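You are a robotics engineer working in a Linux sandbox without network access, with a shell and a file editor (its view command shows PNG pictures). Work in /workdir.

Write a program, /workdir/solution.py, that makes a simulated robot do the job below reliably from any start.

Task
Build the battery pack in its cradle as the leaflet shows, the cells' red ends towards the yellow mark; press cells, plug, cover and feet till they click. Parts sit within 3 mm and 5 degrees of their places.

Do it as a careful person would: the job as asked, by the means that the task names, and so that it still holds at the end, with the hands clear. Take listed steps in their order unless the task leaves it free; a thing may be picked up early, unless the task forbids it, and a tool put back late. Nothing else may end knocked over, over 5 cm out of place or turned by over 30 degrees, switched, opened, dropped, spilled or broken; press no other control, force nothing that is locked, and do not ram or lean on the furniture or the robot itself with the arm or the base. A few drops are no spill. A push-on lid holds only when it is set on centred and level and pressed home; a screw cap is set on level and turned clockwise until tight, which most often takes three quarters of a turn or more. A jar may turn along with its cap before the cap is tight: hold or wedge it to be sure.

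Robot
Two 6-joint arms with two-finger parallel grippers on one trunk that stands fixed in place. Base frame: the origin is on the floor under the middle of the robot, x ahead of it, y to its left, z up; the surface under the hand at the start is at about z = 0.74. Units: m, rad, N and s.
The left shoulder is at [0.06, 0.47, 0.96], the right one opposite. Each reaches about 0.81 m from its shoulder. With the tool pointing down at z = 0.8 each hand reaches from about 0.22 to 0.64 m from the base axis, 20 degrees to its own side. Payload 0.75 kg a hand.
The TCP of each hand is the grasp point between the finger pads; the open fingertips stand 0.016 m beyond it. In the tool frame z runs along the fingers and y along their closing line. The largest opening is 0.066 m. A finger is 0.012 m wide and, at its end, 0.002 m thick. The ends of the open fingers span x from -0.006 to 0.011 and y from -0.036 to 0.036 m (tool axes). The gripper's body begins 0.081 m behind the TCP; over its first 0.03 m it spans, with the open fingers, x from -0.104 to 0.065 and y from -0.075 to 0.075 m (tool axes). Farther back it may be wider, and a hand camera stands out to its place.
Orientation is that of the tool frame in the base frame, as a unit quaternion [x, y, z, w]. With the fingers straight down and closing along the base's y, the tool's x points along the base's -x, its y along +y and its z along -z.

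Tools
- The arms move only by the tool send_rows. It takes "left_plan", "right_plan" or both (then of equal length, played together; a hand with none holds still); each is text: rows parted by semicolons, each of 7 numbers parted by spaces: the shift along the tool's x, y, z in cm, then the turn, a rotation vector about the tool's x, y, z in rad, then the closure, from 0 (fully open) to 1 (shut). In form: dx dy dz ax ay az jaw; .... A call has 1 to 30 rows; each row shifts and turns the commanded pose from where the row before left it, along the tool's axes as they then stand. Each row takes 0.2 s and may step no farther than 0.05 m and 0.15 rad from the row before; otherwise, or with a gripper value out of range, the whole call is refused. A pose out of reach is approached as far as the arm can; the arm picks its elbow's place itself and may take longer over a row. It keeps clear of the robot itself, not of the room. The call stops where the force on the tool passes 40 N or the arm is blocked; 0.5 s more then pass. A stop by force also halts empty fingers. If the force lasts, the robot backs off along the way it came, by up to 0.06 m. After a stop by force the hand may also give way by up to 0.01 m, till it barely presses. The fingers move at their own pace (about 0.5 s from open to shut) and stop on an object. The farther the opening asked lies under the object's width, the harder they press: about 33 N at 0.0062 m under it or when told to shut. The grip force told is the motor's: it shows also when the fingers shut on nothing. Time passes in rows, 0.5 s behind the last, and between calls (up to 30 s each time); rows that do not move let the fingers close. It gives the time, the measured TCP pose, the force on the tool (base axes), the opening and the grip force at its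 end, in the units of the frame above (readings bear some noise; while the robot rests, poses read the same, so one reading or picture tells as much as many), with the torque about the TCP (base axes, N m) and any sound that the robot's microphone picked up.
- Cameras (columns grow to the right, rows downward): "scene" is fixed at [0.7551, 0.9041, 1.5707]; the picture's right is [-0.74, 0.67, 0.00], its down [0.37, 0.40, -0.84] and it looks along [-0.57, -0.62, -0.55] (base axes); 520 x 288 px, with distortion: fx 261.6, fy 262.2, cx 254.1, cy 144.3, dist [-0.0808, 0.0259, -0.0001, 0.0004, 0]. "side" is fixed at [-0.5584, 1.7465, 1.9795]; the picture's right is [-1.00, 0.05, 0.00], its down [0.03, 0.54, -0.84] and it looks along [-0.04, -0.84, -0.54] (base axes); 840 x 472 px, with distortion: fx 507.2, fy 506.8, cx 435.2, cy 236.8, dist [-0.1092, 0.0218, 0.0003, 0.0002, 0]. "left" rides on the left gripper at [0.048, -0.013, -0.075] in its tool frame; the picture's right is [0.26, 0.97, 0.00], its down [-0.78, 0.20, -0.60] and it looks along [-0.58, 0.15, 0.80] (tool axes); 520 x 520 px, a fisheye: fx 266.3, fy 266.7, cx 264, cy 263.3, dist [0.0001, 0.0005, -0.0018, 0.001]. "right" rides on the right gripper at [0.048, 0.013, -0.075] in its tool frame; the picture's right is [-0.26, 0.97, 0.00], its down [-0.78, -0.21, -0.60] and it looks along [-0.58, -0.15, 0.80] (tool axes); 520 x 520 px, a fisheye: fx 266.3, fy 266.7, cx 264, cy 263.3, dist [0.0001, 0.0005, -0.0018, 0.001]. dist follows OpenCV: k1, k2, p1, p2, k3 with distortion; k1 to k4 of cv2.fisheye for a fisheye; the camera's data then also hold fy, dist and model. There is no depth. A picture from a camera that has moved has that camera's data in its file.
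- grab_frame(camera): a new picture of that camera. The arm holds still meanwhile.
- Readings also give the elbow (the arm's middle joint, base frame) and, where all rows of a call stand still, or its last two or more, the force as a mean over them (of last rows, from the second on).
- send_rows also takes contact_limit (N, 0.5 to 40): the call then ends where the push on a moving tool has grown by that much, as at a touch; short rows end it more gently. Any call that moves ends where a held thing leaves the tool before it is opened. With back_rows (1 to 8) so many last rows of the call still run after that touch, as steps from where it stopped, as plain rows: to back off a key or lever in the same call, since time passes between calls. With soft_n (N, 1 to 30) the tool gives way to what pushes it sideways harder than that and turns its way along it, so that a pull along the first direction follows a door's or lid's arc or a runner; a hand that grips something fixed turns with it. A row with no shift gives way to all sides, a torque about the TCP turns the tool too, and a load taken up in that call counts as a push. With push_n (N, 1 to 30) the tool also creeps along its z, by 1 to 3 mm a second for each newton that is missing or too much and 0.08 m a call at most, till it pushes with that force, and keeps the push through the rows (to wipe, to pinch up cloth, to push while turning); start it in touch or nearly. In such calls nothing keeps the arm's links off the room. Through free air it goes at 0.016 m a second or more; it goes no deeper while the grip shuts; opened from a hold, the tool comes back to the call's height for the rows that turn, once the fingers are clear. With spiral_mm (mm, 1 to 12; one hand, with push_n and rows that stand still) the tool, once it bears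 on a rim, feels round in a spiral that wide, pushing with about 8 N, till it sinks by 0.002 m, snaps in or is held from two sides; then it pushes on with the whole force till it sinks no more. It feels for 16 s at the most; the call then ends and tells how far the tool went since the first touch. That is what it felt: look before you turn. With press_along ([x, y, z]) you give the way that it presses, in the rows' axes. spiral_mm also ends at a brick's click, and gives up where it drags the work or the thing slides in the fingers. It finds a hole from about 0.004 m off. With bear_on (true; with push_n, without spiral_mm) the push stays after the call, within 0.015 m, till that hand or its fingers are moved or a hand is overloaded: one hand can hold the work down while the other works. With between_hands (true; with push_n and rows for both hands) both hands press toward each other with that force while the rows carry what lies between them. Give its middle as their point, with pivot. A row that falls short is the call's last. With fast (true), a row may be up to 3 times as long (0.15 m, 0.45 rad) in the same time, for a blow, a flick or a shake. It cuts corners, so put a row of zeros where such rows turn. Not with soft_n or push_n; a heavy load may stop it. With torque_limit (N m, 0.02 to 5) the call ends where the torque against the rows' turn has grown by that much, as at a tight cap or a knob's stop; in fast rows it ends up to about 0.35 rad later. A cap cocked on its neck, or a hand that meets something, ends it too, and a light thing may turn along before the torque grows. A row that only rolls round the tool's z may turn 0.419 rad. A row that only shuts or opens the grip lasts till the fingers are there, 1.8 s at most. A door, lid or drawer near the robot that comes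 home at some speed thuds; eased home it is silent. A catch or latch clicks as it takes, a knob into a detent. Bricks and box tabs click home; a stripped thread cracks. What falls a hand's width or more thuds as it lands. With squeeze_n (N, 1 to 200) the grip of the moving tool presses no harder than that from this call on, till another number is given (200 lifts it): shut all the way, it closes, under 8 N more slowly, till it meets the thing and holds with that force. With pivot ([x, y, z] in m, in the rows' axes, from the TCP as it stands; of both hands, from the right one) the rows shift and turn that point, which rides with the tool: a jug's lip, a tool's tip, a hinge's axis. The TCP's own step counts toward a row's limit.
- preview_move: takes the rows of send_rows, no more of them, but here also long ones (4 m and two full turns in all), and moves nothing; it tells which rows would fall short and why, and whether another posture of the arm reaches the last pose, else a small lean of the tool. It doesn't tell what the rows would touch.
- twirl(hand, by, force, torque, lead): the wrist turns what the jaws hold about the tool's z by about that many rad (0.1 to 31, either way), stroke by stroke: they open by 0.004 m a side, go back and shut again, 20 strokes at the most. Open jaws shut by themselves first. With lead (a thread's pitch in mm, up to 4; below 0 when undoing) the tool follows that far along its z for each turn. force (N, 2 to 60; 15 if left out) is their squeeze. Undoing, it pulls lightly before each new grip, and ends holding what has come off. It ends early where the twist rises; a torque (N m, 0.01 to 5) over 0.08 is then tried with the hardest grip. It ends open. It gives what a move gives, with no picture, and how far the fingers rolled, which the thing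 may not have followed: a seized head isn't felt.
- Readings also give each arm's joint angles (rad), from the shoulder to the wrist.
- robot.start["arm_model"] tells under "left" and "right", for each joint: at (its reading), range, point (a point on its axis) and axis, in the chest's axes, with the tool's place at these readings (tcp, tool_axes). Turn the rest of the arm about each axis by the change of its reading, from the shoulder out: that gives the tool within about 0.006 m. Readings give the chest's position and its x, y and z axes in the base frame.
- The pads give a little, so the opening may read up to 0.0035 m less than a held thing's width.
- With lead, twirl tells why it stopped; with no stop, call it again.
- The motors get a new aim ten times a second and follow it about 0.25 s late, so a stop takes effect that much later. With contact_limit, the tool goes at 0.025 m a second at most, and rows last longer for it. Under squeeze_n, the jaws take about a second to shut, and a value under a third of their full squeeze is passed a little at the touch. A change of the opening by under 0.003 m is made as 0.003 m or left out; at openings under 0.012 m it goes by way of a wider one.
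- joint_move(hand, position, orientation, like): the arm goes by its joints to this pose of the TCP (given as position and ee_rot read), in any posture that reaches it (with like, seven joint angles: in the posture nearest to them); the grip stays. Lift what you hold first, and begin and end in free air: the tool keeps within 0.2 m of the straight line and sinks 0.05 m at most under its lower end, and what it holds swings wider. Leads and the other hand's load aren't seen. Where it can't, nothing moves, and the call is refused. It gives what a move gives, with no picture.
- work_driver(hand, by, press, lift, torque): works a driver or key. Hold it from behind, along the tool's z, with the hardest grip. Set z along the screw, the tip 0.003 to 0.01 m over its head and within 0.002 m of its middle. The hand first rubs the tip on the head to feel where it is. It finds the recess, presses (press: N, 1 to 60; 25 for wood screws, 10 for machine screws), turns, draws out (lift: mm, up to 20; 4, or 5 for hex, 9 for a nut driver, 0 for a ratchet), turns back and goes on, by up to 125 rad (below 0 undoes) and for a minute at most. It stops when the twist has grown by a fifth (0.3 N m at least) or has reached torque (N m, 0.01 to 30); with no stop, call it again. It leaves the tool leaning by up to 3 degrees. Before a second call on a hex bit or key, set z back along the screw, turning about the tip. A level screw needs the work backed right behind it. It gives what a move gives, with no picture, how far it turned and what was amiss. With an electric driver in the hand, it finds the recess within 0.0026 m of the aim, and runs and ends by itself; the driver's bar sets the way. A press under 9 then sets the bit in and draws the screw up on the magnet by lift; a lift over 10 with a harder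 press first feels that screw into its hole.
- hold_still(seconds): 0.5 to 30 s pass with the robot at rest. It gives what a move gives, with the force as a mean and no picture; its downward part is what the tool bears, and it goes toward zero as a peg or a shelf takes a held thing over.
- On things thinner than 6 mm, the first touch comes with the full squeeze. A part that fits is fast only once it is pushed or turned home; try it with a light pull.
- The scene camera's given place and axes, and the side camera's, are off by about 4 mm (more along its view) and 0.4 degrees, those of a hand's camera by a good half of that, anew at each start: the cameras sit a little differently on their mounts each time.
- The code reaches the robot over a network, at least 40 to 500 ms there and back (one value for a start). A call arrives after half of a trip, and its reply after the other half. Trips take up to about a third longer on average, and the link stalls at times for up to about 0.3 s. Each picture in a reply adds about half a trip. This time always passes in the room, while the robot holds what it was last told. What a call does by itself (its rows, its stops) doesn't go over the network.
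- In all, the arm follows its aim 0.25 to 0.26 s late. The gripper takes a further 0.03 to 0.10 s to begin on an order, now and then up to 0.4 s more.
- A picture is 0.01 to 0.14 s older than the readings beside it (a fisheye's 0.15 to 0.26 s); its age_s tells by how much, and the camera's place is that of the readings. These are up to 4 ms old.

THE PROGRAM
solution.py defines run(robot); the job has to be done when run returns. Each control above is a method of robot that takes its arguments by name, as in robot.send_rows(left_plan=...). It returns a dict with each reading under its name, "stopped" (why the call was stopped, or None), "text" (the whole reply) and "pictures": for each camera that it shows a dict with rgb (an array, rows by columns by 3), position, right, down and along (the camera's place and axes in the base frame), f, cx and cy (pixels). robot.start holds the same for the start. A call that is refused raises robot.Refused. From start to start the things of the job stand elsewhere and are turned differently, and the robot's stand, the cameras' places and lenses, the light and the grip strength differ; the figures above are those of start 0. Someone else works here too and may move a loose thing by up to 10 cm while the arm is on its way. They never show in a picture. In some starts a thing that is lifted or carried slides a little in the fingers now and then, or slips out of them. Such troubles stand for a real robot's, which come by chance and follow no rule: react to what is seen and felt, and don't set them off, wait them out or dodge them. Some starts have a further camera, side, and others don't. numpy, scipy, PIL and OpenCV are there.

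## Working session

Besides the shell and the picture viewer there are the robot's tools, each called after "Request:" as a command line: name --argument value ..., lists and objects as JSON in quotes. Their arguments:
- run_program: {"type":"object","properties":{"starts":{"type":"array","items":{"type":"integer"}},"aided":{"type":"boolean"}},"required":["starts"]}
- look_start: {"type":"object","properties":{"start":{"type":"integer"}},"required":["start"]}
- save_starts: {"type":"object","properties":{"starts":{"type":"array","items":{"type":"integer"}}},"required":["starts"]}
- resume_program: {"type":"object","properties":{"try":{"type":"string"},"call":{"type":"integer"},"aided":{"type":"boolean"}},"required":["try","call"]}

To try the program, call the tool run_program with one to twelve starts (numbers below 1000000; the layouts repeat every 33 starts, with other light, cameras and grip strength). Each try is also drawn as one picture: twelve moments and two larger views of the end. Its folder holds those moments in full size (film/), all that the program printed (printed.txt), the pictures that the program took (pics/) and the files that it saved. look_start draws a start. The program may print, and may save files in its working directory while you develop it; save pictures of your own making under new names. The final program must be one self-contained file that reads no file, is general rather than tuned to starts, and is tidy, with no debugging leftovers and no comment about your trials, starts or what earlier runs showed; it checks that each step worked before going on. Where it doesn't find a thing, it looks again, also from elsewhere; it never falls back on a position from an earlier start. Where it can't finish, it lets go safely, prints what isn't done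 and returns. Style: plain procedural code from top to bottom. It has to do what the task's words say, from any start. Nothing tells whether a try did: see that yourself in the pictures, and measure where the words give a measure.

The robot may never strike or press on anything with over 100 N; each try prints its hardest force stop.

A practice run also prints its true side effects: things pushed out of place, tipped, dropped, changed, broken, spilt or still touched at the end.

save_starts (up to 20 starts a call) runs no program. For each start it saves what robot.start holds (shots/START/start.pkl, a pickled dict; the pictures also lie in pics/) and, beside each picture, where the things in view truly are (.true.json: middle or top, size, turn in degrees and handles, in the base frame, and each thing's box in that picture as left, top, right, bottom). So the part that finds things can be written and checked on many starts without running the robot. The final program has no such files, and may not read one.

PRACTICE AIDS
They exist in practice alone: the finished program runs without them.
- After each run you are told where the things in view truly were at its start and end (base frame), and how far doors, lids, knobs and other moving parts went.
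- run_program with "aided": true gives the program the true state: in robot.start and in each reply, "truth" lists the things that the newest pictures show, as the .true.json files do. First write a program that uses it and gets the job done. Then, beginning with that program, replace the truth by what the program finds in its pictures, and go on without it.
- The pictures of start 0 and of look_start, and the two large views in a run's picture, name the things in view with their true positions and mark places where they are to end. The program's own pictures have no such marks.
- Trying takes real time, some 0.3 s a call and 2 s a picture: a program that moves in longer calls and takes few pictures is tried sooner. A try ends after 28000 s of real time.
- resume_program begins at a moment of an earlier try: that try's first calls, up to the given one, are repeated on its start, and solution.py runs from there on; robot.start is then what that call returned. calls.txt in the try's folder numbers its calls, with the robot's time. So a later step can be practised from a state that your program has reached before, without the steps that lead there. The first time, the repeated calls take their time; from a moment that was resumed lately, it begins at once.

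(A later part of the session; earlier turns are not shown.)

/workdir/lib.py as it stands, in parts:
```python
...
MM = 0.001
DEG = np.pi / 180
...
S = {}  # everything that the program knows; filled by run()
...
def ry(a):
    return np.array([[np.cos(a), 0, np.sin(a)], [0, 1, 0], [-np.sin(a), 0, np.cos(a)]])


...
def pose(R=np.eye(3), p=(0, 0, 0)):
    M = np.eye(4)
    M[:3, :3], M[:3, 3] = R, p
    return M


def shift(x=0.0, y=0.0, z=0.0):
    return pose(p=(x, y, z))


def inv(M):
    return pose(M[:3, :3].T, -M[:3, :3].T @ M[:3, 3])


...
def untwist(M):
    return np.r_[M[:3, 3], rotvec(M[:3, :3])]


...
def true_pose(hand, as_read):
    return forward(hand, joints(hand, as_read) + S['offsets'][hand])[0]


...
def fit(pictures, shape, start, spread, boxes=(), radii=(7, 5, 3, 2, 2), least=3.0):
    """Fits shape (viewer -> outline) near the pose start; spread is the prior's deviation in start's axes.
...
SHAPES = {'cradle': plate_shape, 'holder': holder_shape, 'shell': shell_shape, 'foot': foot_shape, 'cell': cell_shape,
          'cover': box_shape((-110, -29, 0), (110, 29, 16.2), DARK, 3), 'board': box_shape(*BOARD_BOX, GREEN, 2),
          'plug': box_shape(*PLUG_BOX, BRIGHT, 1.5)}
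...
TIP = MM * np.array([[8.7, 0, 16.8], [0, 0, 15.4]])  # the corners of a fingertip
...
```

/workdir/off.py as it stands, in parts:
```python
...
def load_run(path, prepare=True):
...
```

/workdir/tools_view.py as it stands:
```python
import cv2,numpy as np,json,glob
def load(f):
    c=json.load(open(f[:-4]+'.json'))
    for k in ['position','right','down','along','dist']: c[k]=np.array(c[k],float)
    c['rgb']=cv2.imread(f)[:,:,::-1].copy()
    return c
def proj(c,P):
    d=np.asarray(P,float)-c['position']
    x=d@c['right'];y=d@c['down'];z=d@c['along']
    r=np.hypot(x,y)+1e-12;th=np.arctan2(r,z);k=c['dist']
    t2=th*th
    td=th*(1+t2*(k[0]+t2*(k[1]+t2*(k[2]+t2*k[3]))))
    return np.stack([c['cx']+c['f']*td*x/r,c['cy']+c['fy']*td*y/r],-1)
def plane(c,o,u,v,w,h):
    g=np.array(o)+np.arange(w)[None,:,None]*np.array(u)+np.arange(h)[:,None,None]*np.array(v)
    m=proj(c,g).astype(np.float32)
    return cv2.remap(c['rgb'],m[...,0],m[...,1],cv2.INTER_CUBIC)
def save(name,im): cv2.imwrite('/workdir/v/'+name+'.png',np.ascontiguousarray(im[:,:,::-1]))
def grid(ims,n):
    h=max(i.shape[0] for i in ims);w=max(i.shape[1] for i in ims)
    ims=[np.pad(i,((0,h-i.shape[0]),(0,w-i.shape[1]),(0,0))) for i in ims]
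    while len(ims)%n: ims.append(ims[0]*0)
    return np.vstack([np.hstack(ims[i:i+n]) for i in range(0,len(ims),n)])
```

```bash
cd /workdir && cat > tmouth.py <<'EOF'
import glob, re, numpy as np
rows = []
for f in sorted(glob.glob('runs/0[34][0-9]_start*/notes.txt')):
    L = open(f).read().split('\n'); kind = None
    for l in L:
        if ' PLAN ' in l: kind = l.split()[2]; last = None; pushed = False; grips = ''
        elif ' TAKE ' in l: last = None; grips = ''
        elif ' grip ' in l: grips += '+-'['False' in l]
        elif ' settle ' in l and not pushed: last = np.array([float(x) for x in re.findall(r'\[([^\]|]*)\]', l)[0].split()])
        elif ' push ' in l: pushed = True
        elif ' LOWER ' in l:
            if last is not None and pushed: rows.append((kind, 'True' in l, np.hypot(*last[:2]), last[2], f[5:-10], grips))
            last = None; pushed = False; grips = ''
for kind in ('shell', 'cell', 'board', 'plug', 'cover', 'foot'):
    R = [r for r in rows if r[0] == kind]
    print(kind, len(R), 'fail', sum(not r[1] for r in R))
    for r in R:
        if ('173' not in r[4]) and (r[2] > 2.8 or abs(r[3]) > 3.5 or '-' in r[5] and kind != 'foot'): print('   ', r[1], '%.1f %.1f' % r[2:4], *r[4:])
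EOF
timeout 100 ./py tmouth.py; cat > t173.py <<'EOF'
from off import *
d = load_run('runs/041_start173')
def meas(picture, grip):
    frame = true_pose(picture['hand'], picture['tool']); closing = np.abs(grip[1, :3]) > 0.7
    out = []
    for tilt in (0, -10, 10, -20, 20, -30, 30):
        g = shift(*TIP.mean(0)) @ pose(ry(tilt * DEG)) @ shift(*-TIP.mean(0)) @ grip
        spread = np.r_[np.where(closing, 0.0005, 0.005), np.where(closing, 8 * DEG, 1 * DEG)]
        r = fit([picture], SHAPES['shell'], frame @ g, spread, (), (16, 12, 9, 7, 5, 3, 2, 2))
        out.append((r['count'], round(r['share'], 2), tilt, untwist(inv(grip) @ inv(frame) @ r['pose']) / ([MM] * 3 + [DEG] * 3)))
    return sorted(out, key=lambda o: -o[0])
p = d['pics'][34]; S['things'] = p['things']
g0 = inv(true_pose(p['hand'], p['tool'])) @ [f for f in d['fits'] if f['pics'] == [34]][0]['pose']
for i in (35, 36, 37, 38, 39):
    for o in meas(d['pics'][i], g0)[:3]: print(i, *o)
EOF
timeout 200 ./py t173.py; grep -n "PLAN\|PUT\|SURVEY\|left the" runs/041_start173/notes.txt | cut -c1-130 | sed -n 6,30p
```

```text
shell 148 fail 82
cell 352 fail 1
    True 4.0 0.3 030_start106 ++
board 57 fail 0
plug 59 fail 3
    True 4.0 2.8 035_start148 ++
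cover 70 fail 14
    True 1.5 -6.9 039_start191 ++
    True 2.9 3.5 039_start192 ++
foot 114 fail 1
    True 1.4 3.7 041_start176 ++
    True 1.9 5.8 041_start181 ++
35 161 0.89 10 [  1.15  -0.15  -2.3   -0.88 -12.01  -0.83]
35 160 0.89 20 [  1.15  -0.15  -2.29  -0.86 -12.01  -0.82]
35 111 0.62 0 [ -4.73  -0.07  -3.44  -0.63 -11.93  -0.82]
36 179 0.87 30 [  2.17   0.05  -1.99   0.38 -22.2   -1.  ]
36 176 0.85 20 [  2.17   0.04  -1.99   0.38 -22.2   -1.  ]
36 75 0.36 10 [ -1.54  -0.25  -1.98  -0.11 -18.65  -0.14]
37 149 0.86 20 [  1.83  -0.08  -1.93   0.2  -17.74  -2.4 ]
37 98 0.48 30 [  1.71   0.06   0.63   0.7  -21.92  -2.29]
37 79 0.44 10 [ -2.85   0.13  -3.41  -0.32 -13.84  -1.59]
38 180 0.87 20 [  2.3   -0.03  -1.75   0.84 -20.82  -2.24]
38 138 0.66 30 [  0.42   0.04  -2.67   0.73 -21.09  -2.22]
38 77 0.37 10 [ -1.88  -0.11  -2.2    0.01 -17.24  -1.55]
39 151 0.86 20 [  2.13  -0.03  -1.82   0.48 -19.68  -1.86]
39 141 0.67 30 [  0.52   0.03  -2.55   0.36 -19.86  -1.85]
39 73 0.41 10 [ -2.25  -0.01  -2.77  -0.23 -15.88  -1.07]
47:[241|31] PLAN shell left seat0 cost 0.1 lean 5 6 from [476.6 282.3 740.5] to [494.   57.8 744.8]
115:[400|42]   STOP stopped in row 10 (left hand): the held thing left the tool; the commanded pose is now the measured one
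118:[422|50] SURVEY 1114112
119:[441|50] PUT shell False
120:[441|50] PLAN shell left seat0 cost 1.3 lean 14 11 from [418.7  71.  758. ] to [494.   57.8 744.8]
159:[536|58]   STOP stopped in row 4 (left hand): the held thing left the tool; the commanded pose is now the measured one
164:[558|66] SURVEY 1115112
165:[576|66] PUT shell False
166:[576|66] PLAN shell left seat0 cost 0.2 lean 12 6 from [499.9  56.3 759.3] to [494.   57.8 744.8]
242:[760|87] SURVEY 1115112
243:[782|87] PUT shell False
244:[782|87] PLAN shell left seat0 cost 0.1 lean 10 6 from [469.5  48.4 760.1] to [494.   57.8 744.8]
247:[787|88] PLAN shell left seat0 cost 0.1 lean 10 6 from [468.9  60.2 761.5] to [494.   57.8 744.8]
316:[1007|109] SURVEY 1114112
317:[1028|109] PUT shell False
318:[1028|109] PLAN shell right seat0 cost 5.0 lean 15 18 from [434.1 128.  754.5] to [494.   57.8 744.8]
326:[1044|112]   STOP stopped in row 10 (right hand): the held thing left the tool; the commanded pose is now the measured one
329:[1066|120] SURVEY 1115112
330:[1084|120] PUT shell False
331:[1084|120] PLAN shell left seat0 cost 0.1 lean 10 6 from [491.3  82.8 760.5] to [494.   57.8 744.8]
400:[1298|141] SURVEY 1114112
401:[1318|141] PUT shell False
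402:[1318|141] PLAN shell left seat0 cost 0.1 lean 11 6 from [452.  100.9 758.7] to [494.   57.8 744.8]
471:[1535|162] SURVEY 1114112
472:[1554|162] PUT shell False
```

```bash
cd /workdir && wc -l src/* && cat src/a_base.py && cat edit1.py
```

```text
   324 src/a_base.py
   281 src/b_see.py
   149 src/c_shapes.py
   174 src/d_calib.py
   347 src/e_find.py
   271 src/f_plan.py
   427 src/g_act.py
   112 src/z_run.py
  2085 total
"""Builds the battery pack: shell, six cells, board, plug, cover and two feet, in the leaflet's order.

The arms calibrate themselves on the cradle. Every part is then found in the hand cameras, measured
again in the fingers, brought over its seat, pressed home and checked in a last picture.
Poses are 4 x 4 matrices; lengths are in metres unless a name or comment says otherwise.
"""
import cv2
import numpy as np
from scipy.spatial.transform import Rotation

HANDS = ('left', 'right')
SIDE = {'left': 1, 'right': -1}
OTHER = {'left': 'right', 'right': 'left'}
MM = 0.001
DEG = np.pi / 180
TABLE = 0.74
WIDEST = 0.066

S = {}  # everything that the program knows; filled by run()


# ---------------------------------------------------------------- poses

def rx(a):
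    return np.array([[1, 0, 0], [0, np.cos(a), -np.sin(a)], [0, np.sin(a), np.cos(a)]])


def ry(a):
    return np.array([[np.cos(a), 0, np.sin(a)], [0, 1, 0], [-np.sin(a), 0, np.cos(a)]])


def rz(a):
    return np.array([[np.cos(a), -np.sin(a), 0], [np.sin(a), np.cos(a), 0], [0, 0, 1]])


def rot(vector):
    return cv2.Rodrigues(np.array(vector, float))[0]


def rotvec(R):
    return Rotation.from_matrix(R).as_rotvec()


def pose(R=np.eye(3), p=(0, 0, 0)):
    M = np.eye(4)
    M[:3, :3], M[:3, 3] = R, p
    return M


def shift(x=0.0, y=0.0, z=0.0):
    return pose(p=(x, y, z))


def inv(M):
    return pose(M[:3, :3].T, -M[:3, :3].T @ M[:3, 3])


def apply(M, points):
    return np.asarray(points, float) @ M[:3, :3].T + M[:3, 3]


def twist(x):
    return pose(rot(x[3:]), x[:3])


def untwist(M):
    return np.r_[M[:3, 3], rotvec(M[:3, :3])]


def yaw_of(M):
    return np.arctan2(M[1, 0], M[0, 0])


def wrap(a):
    return (a + np.pi) % (2 * np.pi) - np.pi


def unit(v):
    return v / (np.linalg.norm(v, axis=-1, keepdims=True) + 1e-12)


def orthonormal(R):
    u, _, v = np.linalg.svd(R)
    return u @ v


def lying(x, y, z, yaw):
    return pose(rz(yaw), (x, y, z))


# ---------------------------------------------------------------- the arms

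DOWN = np.diag([-1.0, 1.0, -1.0])
FLANGE = ry(-np.pi / 2) @ DOWN
UPPER_ARM, ELBOW_BEND, FOREARM, HAND_LENGTH = 0.30585, 0.19595, 0.3, 0.1998
REACH = 0.602  # shoulder to wrist, with the elbow still a little bent
SHOULDER_STOP = 1.22
# Friction holds a joint while its aim leads it by something between these two angles.
BAND = np.array([[-2.7, -46, -12, -2.7, -6, -3], [2.7, -5, 2.5, 2.7, 1, 3]]) * 1e-3
SAG = np.array([-0.08, -0.035])  # how these change for the shoulder, per m that the wrist is farther out than 0.5 m
STIFFNESS = np.array([80.0, 210.0, 260.0, 60.0, 80.0, 30.0])  # N m per rad


def shoulder(hand):
    return np.array([0.06, 0.47 * SIDE[hand], 0.96])


def forward(hand, q):
    """Tool pose and Jacobian at the six joint angles q."""
    base = shoulder(hand)
    A = rz(q[0])
    elbow = base + (A @ ry(q[1] + ELBOW_BEND))[:, 2] * UPPER_ARM
    B = A @ ry(q[1] + q[2] - np.pi / 2)
    wrist = elbow + B[:, 0] * FOREARM
    C = B @ rx(q[3])
    D = C @ ry(q[4])
    R = D @ rx(q[5]) @ FLANGE
    p = wrist + R[:, 2] * HAND_LENGTH
    axes = np.array([A[:, 2], A[:, 1], A[:, 1], B[:, 0], C[:, 1], D[:, 0]])
    arms = p - np.array([base, base, elbow, wrist, wrist, wrist])
    return pose(R, p), np.hstack([np.cross(axes, arms), axes]).T


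def wrist_of(hand, poses):
    return poses[..., :3, 3] - poses[..., :3, 2] * HAND_LENGTH - shoulder(hand)


def joints(hand, M):
    """Joint angles for a tool pose, with the elbow up."""
    w = wrist_of(hand, M)
    bend = np.arccos(np.clip((w @ w - UPPER_ARM ** 2 - FOREARM ** 2) / (2 * UPPER_ARM * FOREARM), -1, 1))
    lean = np.arctan2(np.hypot(w[0], w[1]), w[2])
    lean -= np.arctan2(FOREARM * np.sin(bend), UPPER_ARM + FOREARM * np.cos(bend))
    q = [np.arctan2(w[1], w[0]), lean - ELBOW_BEND, bend + ELBOW_BEND]
    W = (rz(q[0]) @ ry(q[1] + q[2] - np.pi / 2)).T @ M[:3, :3] @ FLANGE.T
    return np.array(q + [np.arctan2(W[1, 0], -W[2, 0]), np.arccos(np.clip(W[0, 0], -1, 1)),
                         np.arctan2(W[0, 1], W[0, 2])])


def read_pose(hand):
    reading = S['reading']
    return pose(Rotation.from_quat(reading[hand + '_ee_rot']).as_matrix(), reading[hand + '_position'])


def true_pose(hand, as_read):
    return forward(hand, joints(hand, as_read) + S['offsets'][hand])[0]


def tool(hand):
    """Where the tool truly is."""
    return true_pose(hand, read_pose(hand))


def opening(hand):
    return S['reading'][hand + '_gripper_width']


def slack(hand, poses):
    """How much farther out the wrist could go before the arm is stretched or the shoulder nears its stop."""
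    x, y, z = np.moveaxis(wrist_of(hand, poses), -1, 0)
    lean = SHOULDER_STOP - 0.02 + ELBOW_BEND + S['offsets'][hand][1]
    drop = np.clip(UPPER_ARM * np.cos(lean) - z, 0, FOREARM)
    return np.minimum(np.sqrt(np.maximum(REACH ** 2 - z ** 2, 0.01)),
                      UPPER_ARM * np.sin(lean) + np.sqrt(FOREARM ** 2 - drop ** 2)) - np.hypot(x, y)


def in_reach(hand, M):
    q = joints(hand, M)
    return slack(hand, M) > 0.017 and abs(q[3]) < 1.3 and 0.3 < q[4] < 2.1 and abs(q[5]) < 2.88 and q[2] < 2.6


def pulled_in(hand, M, margin=0.002):
    """The pose, drawn towards the shoulder as far as is needed to leave that much slack."""
    return shift(*unit(wrist_of(hand, M)[:2]) * min(slack(hand, M) - margin, 0)) @ M


def read_joints(hand):
    return joints(hand, read_pose(hand))


def call(control, **arguments):
    """Calls one of the robot's controls, keeps its readings and counts the clicks. A refusal counts as a stop."""
    try:
        reply = control(**arguments)
    except S['robot'].Refused as reason:
        return {'stopped': f'refused: {reason}'}
    S['reading'].update(reply)
    heard = ' '.join(line for line in reply.get('text', '').split('\n') if line.startswith('heard'))
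    S['clicks'] += heard.count('snap') + heard.count('click') - heard.count('pop')  # a pop is a catch that has let go
    return reply


def send(paths, **options):
    """Plays the aims in paths (hand: list of poses); returns the last reply."""
    steps = {}
    for hand, path in paths.items():
        steps[hand] = []
        for aim in path:
            step = untwist(inv(S['aim'][hand]) @ aim)
            count = int(max(np.linalg.norm(step[:3]) / 0.049, np.linalg.norm(step[3:]) / 0.147)) + 1
            parts = [twist(step * i / count) for i in range(count + 1)]
            steps[hand] += [untwist(inv(a) @ b) for a, b in zip(parts, parts[1:])]
            S['aim'][hand] = aim
    count = max(len(rows) for rows in steps.values())
    for first in range(0, count, 30):
        plans = {}
        for hand, rows in steps.items():
            rows = (rows + [np.zeros(6)] * (count - len(rows)))[first:first + 30]
            plans[hand + '_plan'] = '; '.join(
                ' '.join('%.5f' % v for v in [*row[:3] * 100, *row[3:], 1 - S['jaw'][hand] / WIDEST]) for row in rows)
        reply = call(S['robot'].send_rows, **plans, **options)
        if reply['stopped']:
            S['slipped'] |= 'left the tool' in reply['stopped']
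            S['aim'].update({hand: read_pose(hand) for hand in paths})
            break
    return reply


def route(hand, start, end, pace):
    """Poses from start to end along a line, turning the way that the wrist's roll allows."""
    turn = joints(hand, end) - joints(hand, start)
    spin = Rotation.from_matrix(end[:3, :3] @ start[:3, :3].T).as_quat()
    spin = turn[0] - turn[5] + wrap(2 * np.arctan2(spin[2], spin[3]) - turn[0] + turn[5])
    tilt = rotvec(start[:3, :3].T @ rz(-spin) @ end[:3, :3])
    line = end[:3, 3] - start[:3, 3]
    count = int(max(np.linalg.norm(line) / pace, (abs(spin) + np.linalg.norm(tilt)) / 0.13)) + 1
    margin = np.clip(min(slack(hand, start), slack(hand, end)), -0.001, 0.006)
    return [pulled_in(hand, pose(rz(spin * t) @ start[:3, :3] @ rot(tilt * t), start[:3, 3] + line * t), margin)
            for t in np.arange(1, count + 1) / count]


def band_at(hand, q):
    band = S['band'][hand].copy()
    band[:, 1] += SAG * (UPPER_ARM * np.sin(q[1] + ELBOW_BEND) + FOREARM * np.sin(q[1] + q[2]) - 0.5)
    return band


def aim_for(hand, q, lead):
    """The aim under which the joints come to rest at q; lead is 1 for a rising joint, -1 for a falling one."""
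    low, high = band_at(hand, q)
    q = q + (low + high) / 2 + lead * (high - low) / 2
    q[1], q[2] = min(q[1], SHOULDER_STOP - 0.008), max(q[2], ELBOW_BEND + 0.1)
    return forward(hand, q)[0]


def aims(hand, targets, pace):
    """The aims that bring the tool through the true poses in targets, with friction allowed for."""
    now, here = read_joints(hand), tool(hand)
    low, high = band_at(hand, now)
    lead = np.clip((2 * (joints(hand, S['aim'][hand]) - now) - low - high) / (high - low), -1, 1)
    path = []
    for target in targets:
        for M in route(hand, here, target, pace):
            goal = joints(hand, M) - S['offsets'][hand]
            before, lead = lead, np.clip(lead + (goal - now) / 0.0015, -1, 1)
            if abs(lead[1] - before[1]) > 0.7:
                path.append(aim_for(hand, now, lead))
            path.append(aim_for(hand, goal, lead))
            now, here = goal, M
    S['goal'][hand] = now, lead
    return path + path[-1:]


def learn_friction(hand):
    """Shifts the friction band by part of what the last move in free air has missed."""
    goal, lead = S['goal'][hand]
    miss = np.clip(goal - read_joints(hand), -0.015, 0.015)
    band = S['band'][hand] + 0.45 * miss
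    band[:, 1] += 0.35 * miss[1] * lead[1] * np.array([-1, 1])
    S['band'][hand] = np.clip(band, BAND - 0.03, BAND + 0.03)
    S['band'][hand][0, 1] = min(S['band'][hand][0, 1], S['band'][hand][1, 1] - 0.02)


def move(hand, *targets, pace=0.035, free=True):
    """Moves the tool through the poses; tells whether it was not stopped. Free means that it should touch nothing."""
    if send({hand: aims(hand, targets, pace)})['stopped']:
        return False
    if free and np.linalg.norm((forward(hand, S['goal'][hand][0])[0] - read_pose(hand))[:3, 3]) > 0.022:
        anchor(hand)
        return not send({hand: aims(hand, targets[-1:], pace)})['stopped']
    if free:
        learn_friction(hand)
    return True


def move_both(targets):
    if not send({hand: aims(hand, targets[hand], 0.035) for hand in HANDS})['stopped']:
        for hand in HANDS:
            learn_friction(hand)


def push(hand, force, rows=4, sink=0.0):
    """Bears on what lies under the tool with a force (base axes), rising over some rows."""
    q = read_joints(hand)
    J = forward(hand, q + S['offsets'][hand])[1]
    way = np.linalg.solve(J, np.r_[unit(np.array(force, float)), 0, 0, 0])
    load = J[:3].T @ force / STIFFNESS + way * sink
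    path = [aim_for(hand, q + load * i / rows, np.tanh(way * 2)) for i in range(1, rows + 1)]
    return send({hand: path + path[-1:]})


def feel_round(hand):
    """Bears down and feels round in a spiral, till what the tool holds sinks in."""
    down = S['aim'][hand][:3, :3].T @ [0, 0, -1]
    send({hand: [S['aim'][hand]] * 2}, push_n=10, spiral_mm=3, press_along=down.tolist())
    anchor(hand)


def relax(hand):
    """Takes the load off the joints without moving them."""
    return send({hand: [aim_for(hand, read_joints(hand), np.zeros(6))]})


def set_jaw(hand, width, **options):
    S['jaw'][hand] = float(np.clip(width, 0, WIDEST))
    return send({hand: [S['aim'][hand]] * 2}, **options)


def anchor(hand):
    """Gives the arm a known aim that holds it where it stands; an arm that falls short or seeks drops its aim."""
    M = aim_for(hand, read_joints(hand), np.zeros(6))
    reply = call(S['robot'].joint_move, hand=hand, position=M[:3, 3].tolist(),
                 orientation=Rotation.from_matrix(M[:3, :3]).as_quat().tolist())
    S['aim'][hand] = read_pose(hand) if reply['stopped'] else M
import re
def sub(f, a, b, n=1):
    s = open('src/' + f).read()
    assert s.count(a) >= 1, (f, a)
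    assert n == 0 or s.count(a) == n, (f, a, s.count(a))
    open('src/' + f, 'w').write(s.replace(a, b))
```

```bash
cd /workdir && cat src/g_act.py
```

```text
# ---------------------------------------------------------------- moving about

def underside(kind):
    """Points along the lower and upper rims of a thing."""
    low, high = np.reshape(SOLIDS[kind][0], (3, 2)).T * MM
    return np.array([(x, y, z) for x in np.linspace(low[0], high[0], int((high[0] - low[0]) / 0.012) + 2)
                     for y in np.linspace(low[1], high[1], 3) for z in (low[2], high[2])])


def travel(hand, goal, held=None):
    """Goes to the pose, no higher than is needed to pass over everything; tells whether it got there."""
    points = np.vstack([finger_points(max(opening(hand), S['jaw'][hand])), BODY])
    if held:
        points = np.vstack([points, apply(held['grip'], underside(held['kind']))])
    path = np.array([tool(hand)] + route(hand, tool(hand), goal, 0.015))
    heights = widened(np.maximum(height_map(held), np.clip(2 * S['strangers'], 0.012, 0.135)), 25)
    z = path[:, 2, 3] + np.clip(sinking(heights, path, points) + 0.018, 0, None)
    z = np.maximum.reduce([z, np.r_[z[1:], 0], np.r_[0, z[:-1]]])
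    z = np.minimum(np.maximum.accumulate(z), np.maximum.accumulate(z[::-1])[::-1])
    high = [pulled_in(hand, shift(z=height - M[2, 3]) @ M) for M, height in zip(path, z)]
    first = high[:1] * 2 if z[0] - path[0, 2, 3] > 0.004 else []
    last = high[-1:] * 2 if z[-1] - goal[2, 3] > 0.004 else []
    return move(hand, *first, *high[1:-1][::1 if held else 2], *last, goal)


def carry(hand, goal, thing):
    """Travels with the thing, going higher if the arm is stopped; tells whether the fingers still hold it."""
    if not travel(hand, goal, thing) and holds(hand, thing):
        rise(hand, 0.04)
        travel(hand, goal, thing)
    return holds(hand, thing)


def settle(hand, goal, across, height, pace=0.012, free=True):
    """Moves straight to the pose and tries again while the tool misses it by more than across or height."""
    for _ in range(5):
        if not move(hand, goal, pace=pace, free=free):
            return False
        miss = (tool(hand) - goal)[:3, 3]
        if np.hypot(miss[0], miss[1]) < across and abs(miss[2]) < height:
            break
    return True


def rise(hand, height):
    return move(hand, pulled_in(hand, shift(z=height) @ tool(hand)), pace=0.012, free=False)


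def go_to_rest(hand):
    S['jaw'][hand] = WIDEST
    if np.linalg.norm(tool(hand)[:3, 3] - rest_pose(hand)[:3, 3]) > 0.03 and not travel(hand, rest_pose(hand)):
        rise(hand, 0.08)
        travel(hand, rest_pose(hand))


def look_around():
    """Finds all loose things anew."""
    for hand in HANDS:
        go_to_rest(hand)
    survey(overview())
    move_both({hand: [rest_pose(hand)] for hand in HANDS})


# ---------------------------------------------------------------- measuring from close by

def close_views(point, count):
    """Pictures of the point from near by and from different sides."""
    options = {hand: [view_pose(hand, point, distance, yaw * DEG, tilt)
                      for distance in (0.16, 0.22) for yaw in range(0, 360, 30) for tilt in (0, 16)] for hand in HANDS}
    options = {hand: [M for M in poses if in_reach(hand, M)] for hand, poses in options.items()}
    pictures, maps = [], terrain()
    for _ in range(count):
        cost, hand, M = cheapest(options, maps, WIDEST)
        if cost > 8:
            break
        go_to_rest(OTHER[hand])
        S['jaw'][hand] = WIDEST
        travel(hand, M)
        pictures.append(look(hand))
        options = {hand: [other for other in options[hand]
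                          if np.linalg.norm(((other - M) @ mount(hand))[:2, 3]) > 0.05]}
    return pictures


def inspect(thing):
    """Finds a small thing anew from near by; tells whether it is there."""
    kind, point = thing['kind'], thing['pose'][:3, 3]
    pictures = close_views(point, 2)
    if pictures:
        S['things'] = [one for one in S['things'] if one is not thing]
        count = len(S['things'])
        find(pictures, kind, point[:2], (0.06, 0.06))
        return len(S['things']) > count
    return True


def search_closely(kind):
    """Looks from near by for things that the overview has not shown: where they last were, and at the cradle."""
    points = [np.r_[thing['pose'][:2, 3], CRADLE_TOP] for thing in lost(kind)[:2]]
    for point in points + list(apply(S['cradle'], [(0.06, 0, 0.01), (-0.06, 0, 0.01)])):
        pictures = close_views(point, 2) if missing(kind) else []
        if pictures:
            find(pictures, kind, point[:2], (0.15, 0.15))


def track(picture, thing):
    """Measures a resting thing anew; tells whether it is about where it was thought to be."""
    kind, boxes, start = thing['kind'], others(thing), thing['pose']
    height, lean = 0.0012, 0.03 if kind == 'cell' else 0.01
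    if kind == 'foot' and start[2, 3] < TABLE + 0.003:  # its outline tells little about its height
        height, start = 0.0003, shift(z=TABLE - start[2, 3]) @ start
    result = refit([picture], kind, start, 0.002, height, lean, boxes)
    if result['share'] < 0.7:
        start = scan(picture, SHAPES[kind], start, 0.009, 10 * DEG, boxes)
        result = clearly_better(result, refit([picture], kind, start, 0.003, height, lean, boxes))
    if result['share'] < 0.6 and kind in MAY_LIE_HIGH:
        result = clearly_better(result, refit_askew([picture], kind, thing['pose'], boxes))
    if result['share'] < (0.4 if kind == 'foot' else 0.5) or result['count'] < 14:
        return False
    thing['pose'] = result['pose']
    return True


def squeezed(grip):
    """The pose in the tool frame that a thing takes when the fingers shut on it."""
    axis = np.abs(grip[1, :3]).argmax()
    side = grip[:3, axis] * np.sign(grip[1, axis])
    turn = rot(np.cross(side, [0, 1, 0]))
    at_tips = apply(inv(grip), TIP.mean(0)) * (np.arange(3) != axis)
    return pose(turn @ grip[:3, :3], TIP.mean(0) - turn @ grip[:3, :3] @ at_tips)


def measure_grip(picture, thing):
    """Measures how the thing lies between the fingers; tells whether it is seen there."""
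    kind, frame = thing['kind'], true_pose(picture['hand'], picture['tool'])
    closing = np.abs(thing['grip'][1, :3]) > 0.7
    usual = HELD_SHAPES.get(kind, [SHAPES[kind]])
    thing['pose'] = frame @ thing['grip']
    follow_shell()
    boxes, results = others() if kind == 'shell' else (), []
    for shapes, slide, turn, radii in ((usual + SHADED_SHAPES.get(kind, []), 0.0008, 1 * DEG, (5, 3, 2, 2)),
                                       (usual, 0.005, 8 * DEG, (16, 12, 9, 7, 5, 3, 2, 2))):
        spread = np.r_[np.where(closing, 0.0005, slide), np.where(closing, turn, 1 * DEG)]
        if kind == 'cell':
            spread[3] = 1e-5
        if kind == 'foot':  # its outline tells little about how deep it sits between the fingers, or how it leans
            spread[np.abs(thing['grip'][2, :3]).argmax()], spread[3:] = 0.0002, 0.5 * DEG
        fits = [fit([picture], shape, thing['pose'], spread, boxes, radii) for shape in shapes]
        results.append(max(fits, key=lambda result: result['count']))
    result = clearly_better(*results)
    if result['share'] < 0.45 or result['count'] < 10:
        return False
    thing['grip'] = inv(frame) @ result['pose']
    return True


def measure_station(picture, kind, held=None):
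    """Where this picture has the frame of that kind's seats, or None if the shell is gone.

    It keeps track of the shell's play in the cradle."""
    cradle, = known('cradle')
    frame = true_pose(picture['hand'], picture['tool'])
    boxes = [bulk(dict(held, pose=frame @ held['grip']), 1.5 * MM)] if held else []
    boxes += others(held, cradle)
    pack = [bulk(thing, MM) for thing in known('shell', True) + known('cover', True)]
    good = lambda result: result['share'] > 0.45 and result['count'] > 25
    spread = np.array([0.0008] * 3 + [0.004] * 3)
    plate = fit([picture], cradle_shape, cradle['pose'], spread, boxes + pack, (5, 3, 2, 2))
    change = plate['pose'] @ inv(cradle['pose']) if good(plate) else np.eye(4)
    if kind == 'shell':
        return change @ cradle['pose']
    start = change @ seat_frame(kind)
    result = fit([picture], shell_shape, start, [0.0009, 0.0006, 0.0002, 0.001, 0.001, 0.004], boxes, (6, 4, 3, 2, 2))
    S['doubt'] |= result['share'] < 0.6 and result['in view'] > 30
    if not good(result):
        return None if result['share'] < 0.2 and result['in view'] > 30 and not known('cover', True) else start
    sure = good(plate) * (1 - np.diag(np.linalg.inv(plate['info'] + np.diag(spread ** -2))) / spread ** 2)
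    x, y, _, _, _, turn = untwist(inv(start) @ result['pose']) * sure
    known('shell')[0]['pose'] = seat_frame(kind) @ lying(x, y, 0, turn)
    follow_shell()
    return result['pose']


def relative_to_seat(kind, place, X):
    """The pose X in the frame of a seat at that place, for a symmetric thing the nearer way round."""
    return max((inv(one) @ X for one in variants(kind, place, (0,), True)), key=lambda offset: offset[0, 0])


def offset_from_seat(picture, thing, seat):
    """The thing's pose relative to its seat, or None if it is not seen near there."""
    kind = thing['kind']
    station = measure_station(picture, kind)
    if station is None:
        return None
    start = station @ (seat if kind == 'board' else inv(seat_frame(kind)) @ thing['pose'])
    height, lean = (0.0007, 0.02) if kind in ('foot', 'board') else (0.003, 0.05)
    boxes = others(thing, *known('cradle'))
    result = refit([picture], kind, upright(start) if kind == 'cell' else start, 0.003, height, lean, boxes)
    if kind == 'board' and result['share'] < 0.75:
        result = clearly_better(result, refit_askew([picture], kind, start, boxes))
    if result['share'] < 0.4 or result['count'] < 12:
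        return None
    return relative_to_seat(kind, station @ seat, result['pose'])


# ---------------------------------------------------------------- taking and putting

def holds(hand, thing):
    width = thickness(thing['kind'], inv(thing['grip']))
    return not S['slipped'] and width - 0.005 < opening(hand) < width + 0.004


def widest_release(hand, thing):
    """The opening to let go with: as wide as there is room for, since a finger that grazes the pack may tip it."""
    widths, heights = thickness(thing['kind'], inv(thing['grip'])) + np.arange(4, 27, 2) * MM, height_map(thing)
    sunk = shift(z=-0.002) @ tool(hand)  # the hand may sink once the thing no longer bears it
    depths = np.maximum.accumulate([max(sinking(heights, sunk[None], finger_points(width))[0], 0) for width in widths])
    return widths[max((depths < min(depths[0], 2.5 * MM) + 0.3 * MM).sum() - 3, 0)]


def let_go(hand, thing):
    if thing['kind'] in ('foot', 'plug') and holds(hand, thing):  # the arm would spring back and pull it out
        push(hand, np.array([0, 0, -1.0]), 1)
    elif thing['kind'] != 'board':
        relax(hand)
    thing['pose'] = tool(hand) @ thing['grip']
    set_jaw(hand, widest_release(hand, thing))
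    least = thickness(thing['kind'], inv(thing['grip'])) + 0.004
    if least + 0.002 < opening(hand) < S['jaw'][hand] - 0.001:  # the fingers have met something and would wedge
        set_jaw(hand, least)
    rise(hand, 0.02)
    S['jaw'][hand] = WIDEST
    rise(hand, 0.025)


def take(plan):
    """Picks the thing up as planned; tells whether the hand holds it."""
    hand, thing, G = plan['hand'], plan['thing'], plan['grasp']
    kind, planned = thing['kind'], thing['pose']
    in_thing = inv(planned) @ plan['from'] @ G
    go_to_rest(OTHER[hand])
    S['jaw'][hand] = WIDEST
    there = travel(hand, shift(z=0.06) @ planned @ in_thing)
    for height in (0.03, 0.018):
        if not there or not track(look(hand), thing):
            return start_over(hand, planned @ in_thing)
        miss = untwist(inv(planned) @ thing['pose'])
        if np.linalg.norm(miss[:3]) > 0.01 or np.linalg.norm(miss[3:]) > 12 * DEG:
            return False
        goal = thing['pose'] @ in_thing
        if height < 0.02:
            S['jaw'][hand] = min(thickness(kind, G) + LEEWAY, WIDEST)
        there = settle(hand, shift(z=height) @ goal, 0.0013 if height < 0.02 else 0.01, 0.01)
    if not there or not settle(hand, goal, 0.003, 0.0013, 0.006, False):
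        return start_over(hand, goal)
    if kind == 'cell' and abs(goal[2, 1]) > 0.34:  # the lower finger has to stay on the bench while it closes
        push(hand, np.array([0, 0, -2.0]), 2, 0.002)
        set_jaw(hand, 0.023)
        push(hand, np.array([0, 0, -2.0]), 2, 0.002)
    set_jaw(hand, 0)
    at_pick, S['slipped'] = tool(hand), False
    thing['grip'] = squeezed(inv(at_pick) @ goal @ inv(G))
    if holds(hand, thing) and rise(hand, 0.03):
        if measure_grip(look(hand), thing) or kind == 'foot':  # a foot may not stand out against the bench
            return True
        move(hand, at_pick, pace=0.007, free=False)
    let_go(hand, thing)
    return start_over(hand, goal)


def start_over(hand, grasp_pose):
    """Notes that a grasp has failed and looks at everything again."""
    S['failed'].append((hand, grasp_pose))
    rise(hand, 0.03)
    look_around()
    return False


def set_down(plan):
    """Puts the held thing on a free spot of the bench."""
    hand, thing = plan['hand'], plan['thing']
    goal = lambda height: shift(z=height) @ plan['to'] @ inv(thing['grip'])
    if carry(hand, goal(0.025), thing):
        measure_grip(look(hand), thing)
        move(hand, goal(0.008))
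        move(hand, goal(0), pace=0.004, free=False)
        push(hand, np.array([0, 0, -2.0]), 2, 0.001)
    let_go(hand, thing)
    thing['pose'] = plan['rest']
    follow_shell()
    if S['slipped'] or not track(look(hand), thing) and thing['kind'] != 'plug':
        look_around()


# How high over its seat a thing is still free, where it begins to bear, under which height it is
# surely past the seat's rim, and under which it is as good as home.
MOUTH = {'shell': 0.011, 'cell': 0.016, 'board': 0.015, 'plug': 0.009, 'cover': 0.012, 'foot': 0.008}
BEARS = {'shell': 0.0, 'cell': 0.004, 'board': 0.002, 'plug': 0.002, 'cover': 0.003, 'foot': 0.002}
ENTERED = {'shell': 0.0022, 'cell': 0.008, 'board': 0.0055, 'plug': 0.0045, 'cover': 0.0034, 'foot': 0.0028}
HOME = {'shell': 0.0018, 'cell': 0.003, 'board': 0.0055, 'plug': 0.003, 'cover': 0.0025, 'foot': 0.0012}
TOP = {'cell': 9, 'plug': 10, 'cover': 16, 'foot': 12}  # mm over its origin; only these kinds click


def press(hand, forces, clicks):
    """Bears down with each force in turn, till more than so many clicks have been heard."""
    for force in forces:
        if S['clicks'] > clicks or push(hand, np.array([0, 0, -force]), 3, 0.0015)['stopped']:
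            break


def press_with_fingertips(thing, place):
    """Presses on the top of a thing that lies loose in its seat; tells whether it is home."""
    kind, clicks, heights = thing['kind'], S['clicks'], []
    for along in {'cover': (0, -45, 45), 'cell': (0, -12, 12)}.get(kind, (0, 0)):
        poses = grasps((0, 180) if kind == 'cell' else (0, 90, 180, 270), PITCHES, (along,), TOP[kind] + 5, 0.7 * MM)
        cost, hand, goal = cheapest(dict.fromkeys(HANDS, place @ poses), terrain(thing), 0)
        if cost > 10:
            continue
        go_to_rest(OTHER[hand])
        S['jaw'][hand] = 0
        if travel(hand, shift(z=0.02) @ goal) and settle(hand, shift(z=0.004) @ goal, 0.001, 0.003):
            move(hand, shift(z=-0.002) @ goal, pace=0.003, free=False)
            press(hand, (4, 10, 16) if kind == 'cell' else (4, 10, 16, 21), clicks)
            heights.append(tool(hand)[2, 3] - goal[2, 3] + 0.005)
            relax(hand)
        rise(hand, 0.03)
        if S['clicks'] > clicks:
            return True
    return max(np.abs(heights), default=1) < 0.002


def lower_into_seat(hand, thing, seat):
    """Brings the held thing down into the seat and presses it; tells whether it has gone in."""
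    kind, clicks = thing['kind'], S['clicks']
    inward = -0.7 * MM * unit(wrist_of(hand, tool(hand))[:2])  # the arm drifts outward as it comes down
    goal = lambda height: shift(*inward, height) @ place @ inv(thing['grip'])
    offset = lambda: (tool(hand) @ thing['grip'] - place)[:3, 3]
    within = lambda height, across: S['clicks'] > clicks or offset()[2] < height and np.hypot(*offset()[:2]) < across
    for height, across in ((MOUTH[kind] + 0.003, 0.003), (MOUTH[kind], 0.0008)):
        picture = look(hand)
        measure_grip(picture, thing)
        station = measure_station(picture, kind, thing)
        if station is None:
            return False
        place = station @ seat
        settle(hand, goal(height), across, 0.003)
        if not holds(hand, thing):
            return False
    move(hand, goal(BEARS[kind]), pace=0.003, free=False)
    for last in (False, True):
        press(hand, (3, 8), clicks)
        if kind in TOP and offset()[2] < ENTERED[kind]:
            press(hand, (14, 20), clicks)
        if last or within(HOME[kind], 0.0021 if kind == 'shell' else 0.003) or not holds(hand, thing):
            break
        feel_round(hand)
    entered = within((HOME if kind == 'foot' else ENTERED)[kind], 0.006 if kind == 'cell' else 0.003)
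    if entered and kind == 'board':  # it drops the last bit in its guides, as the fingers cannot open between the cells
        relax(hand)
        settle(hand, goal(0.0058), 0.003, 0.0016, free=False)
        entered = offset()[2] < 0.0085
    if not entered:
        relax(hand)
        rise(hand, max(MOUTH[kind] + 0.004 - offset()[2], 0))
    return entered


def lies_in_seat(kind, offset, across):
    """Whether a thing at that offset from its seat needs no more than a press."""
    low = offset[2, 3] < {'cover': 0.0045, 'cell': 0.0065}.get(kind, 0.01)
    if kind in ('shell', 'board'):
        low = raised(kind, offset) < 0.004
    level = kind != 'cell' or abs(offset[2, 0]) < 3.5 * DEG
    return low and level and np.abs(offset[:2, 3]).max() < across and abs(yaw_of(offset)) < 5 * DEG


def press_home(picture, thing, seat):
    """Presses the thing home if the picture shows it lying in the seat; tells whether it is seen at all."""
    kind = thing['kind']
    offset = offset_from_seat(picture, thing, seat)
    thing['checked'] = True
    if offset is None:
        return False
    thing['pose'] = seat_frame(kind) @ seat @ offset
    if lies_in_seat(kind, offset, 0.004 if kind in ('cell', 'cover') else 0.0027):
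        if kind not in TOP or press_with_fingertips(thing, seat_frame(kind) @ seat):
            mark_placed(thing, seat)
    return True


def put_in(plan, seat):
    """Brings the held thing into its seat, presses it home and checks the result."""
    hand, thing = plan['hand'], plan['thing']
    kind, clicks, entered = thing['kind'], S['clicks'], False
    as_held = inv(seat_frame(kind)) @ plan['to']
    carry(hand, shift(z=MOUTH[kind] + 0.018) @ plan['to'] @ inv(thing['grip']), thing)
    for _ in range(8 if kind == 'board' else 4):
        entered = entered or holds(hand, thing) and lower_into_seat(hand, thing, as_held)
        S['doubt'] |= not entered  # drawing it out again may have lifted the shell
    if not entered and holds(hand, thing):
        back = plan['to' if kind == 'shell' and in_the_way(dict(thing, pose=plan['from'])) else 'from']
        set_down(dict(plan, to=back, rest=back))
    else:
        let_go(hand, thing)
    if entered and kind == 'shell':  # it is checked from several sides
        mark_placed(thing, seat)
        S['doubt'] = True
    elif entered and S['clicks'] > clicks and kind in TOP:
        mark_placed(thing, seat)
        measure_station(look(hand), kind)
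    elif entered and not press_home(look(hand), thing, seat):
        S['doubt'] = True
    if S['doubt']:
        look_around()


def fill_from_near(kind, seat):
    """Presses home a thing that has fallen into the seat; tells whether the seat is filled."""
    for thing in known(kind, False):
        offset = relative_to_seat(kind, seat_frame(kind) @ seat, thing['pose'])
        if not thing.get('checked') and lies_in_seat(kind, offset, 0.006):
            for picture in close_views(thing['pose'][:3, 3], 1):
                press_home(picture, thing, seat)
            return thing['placed']
    return False
```

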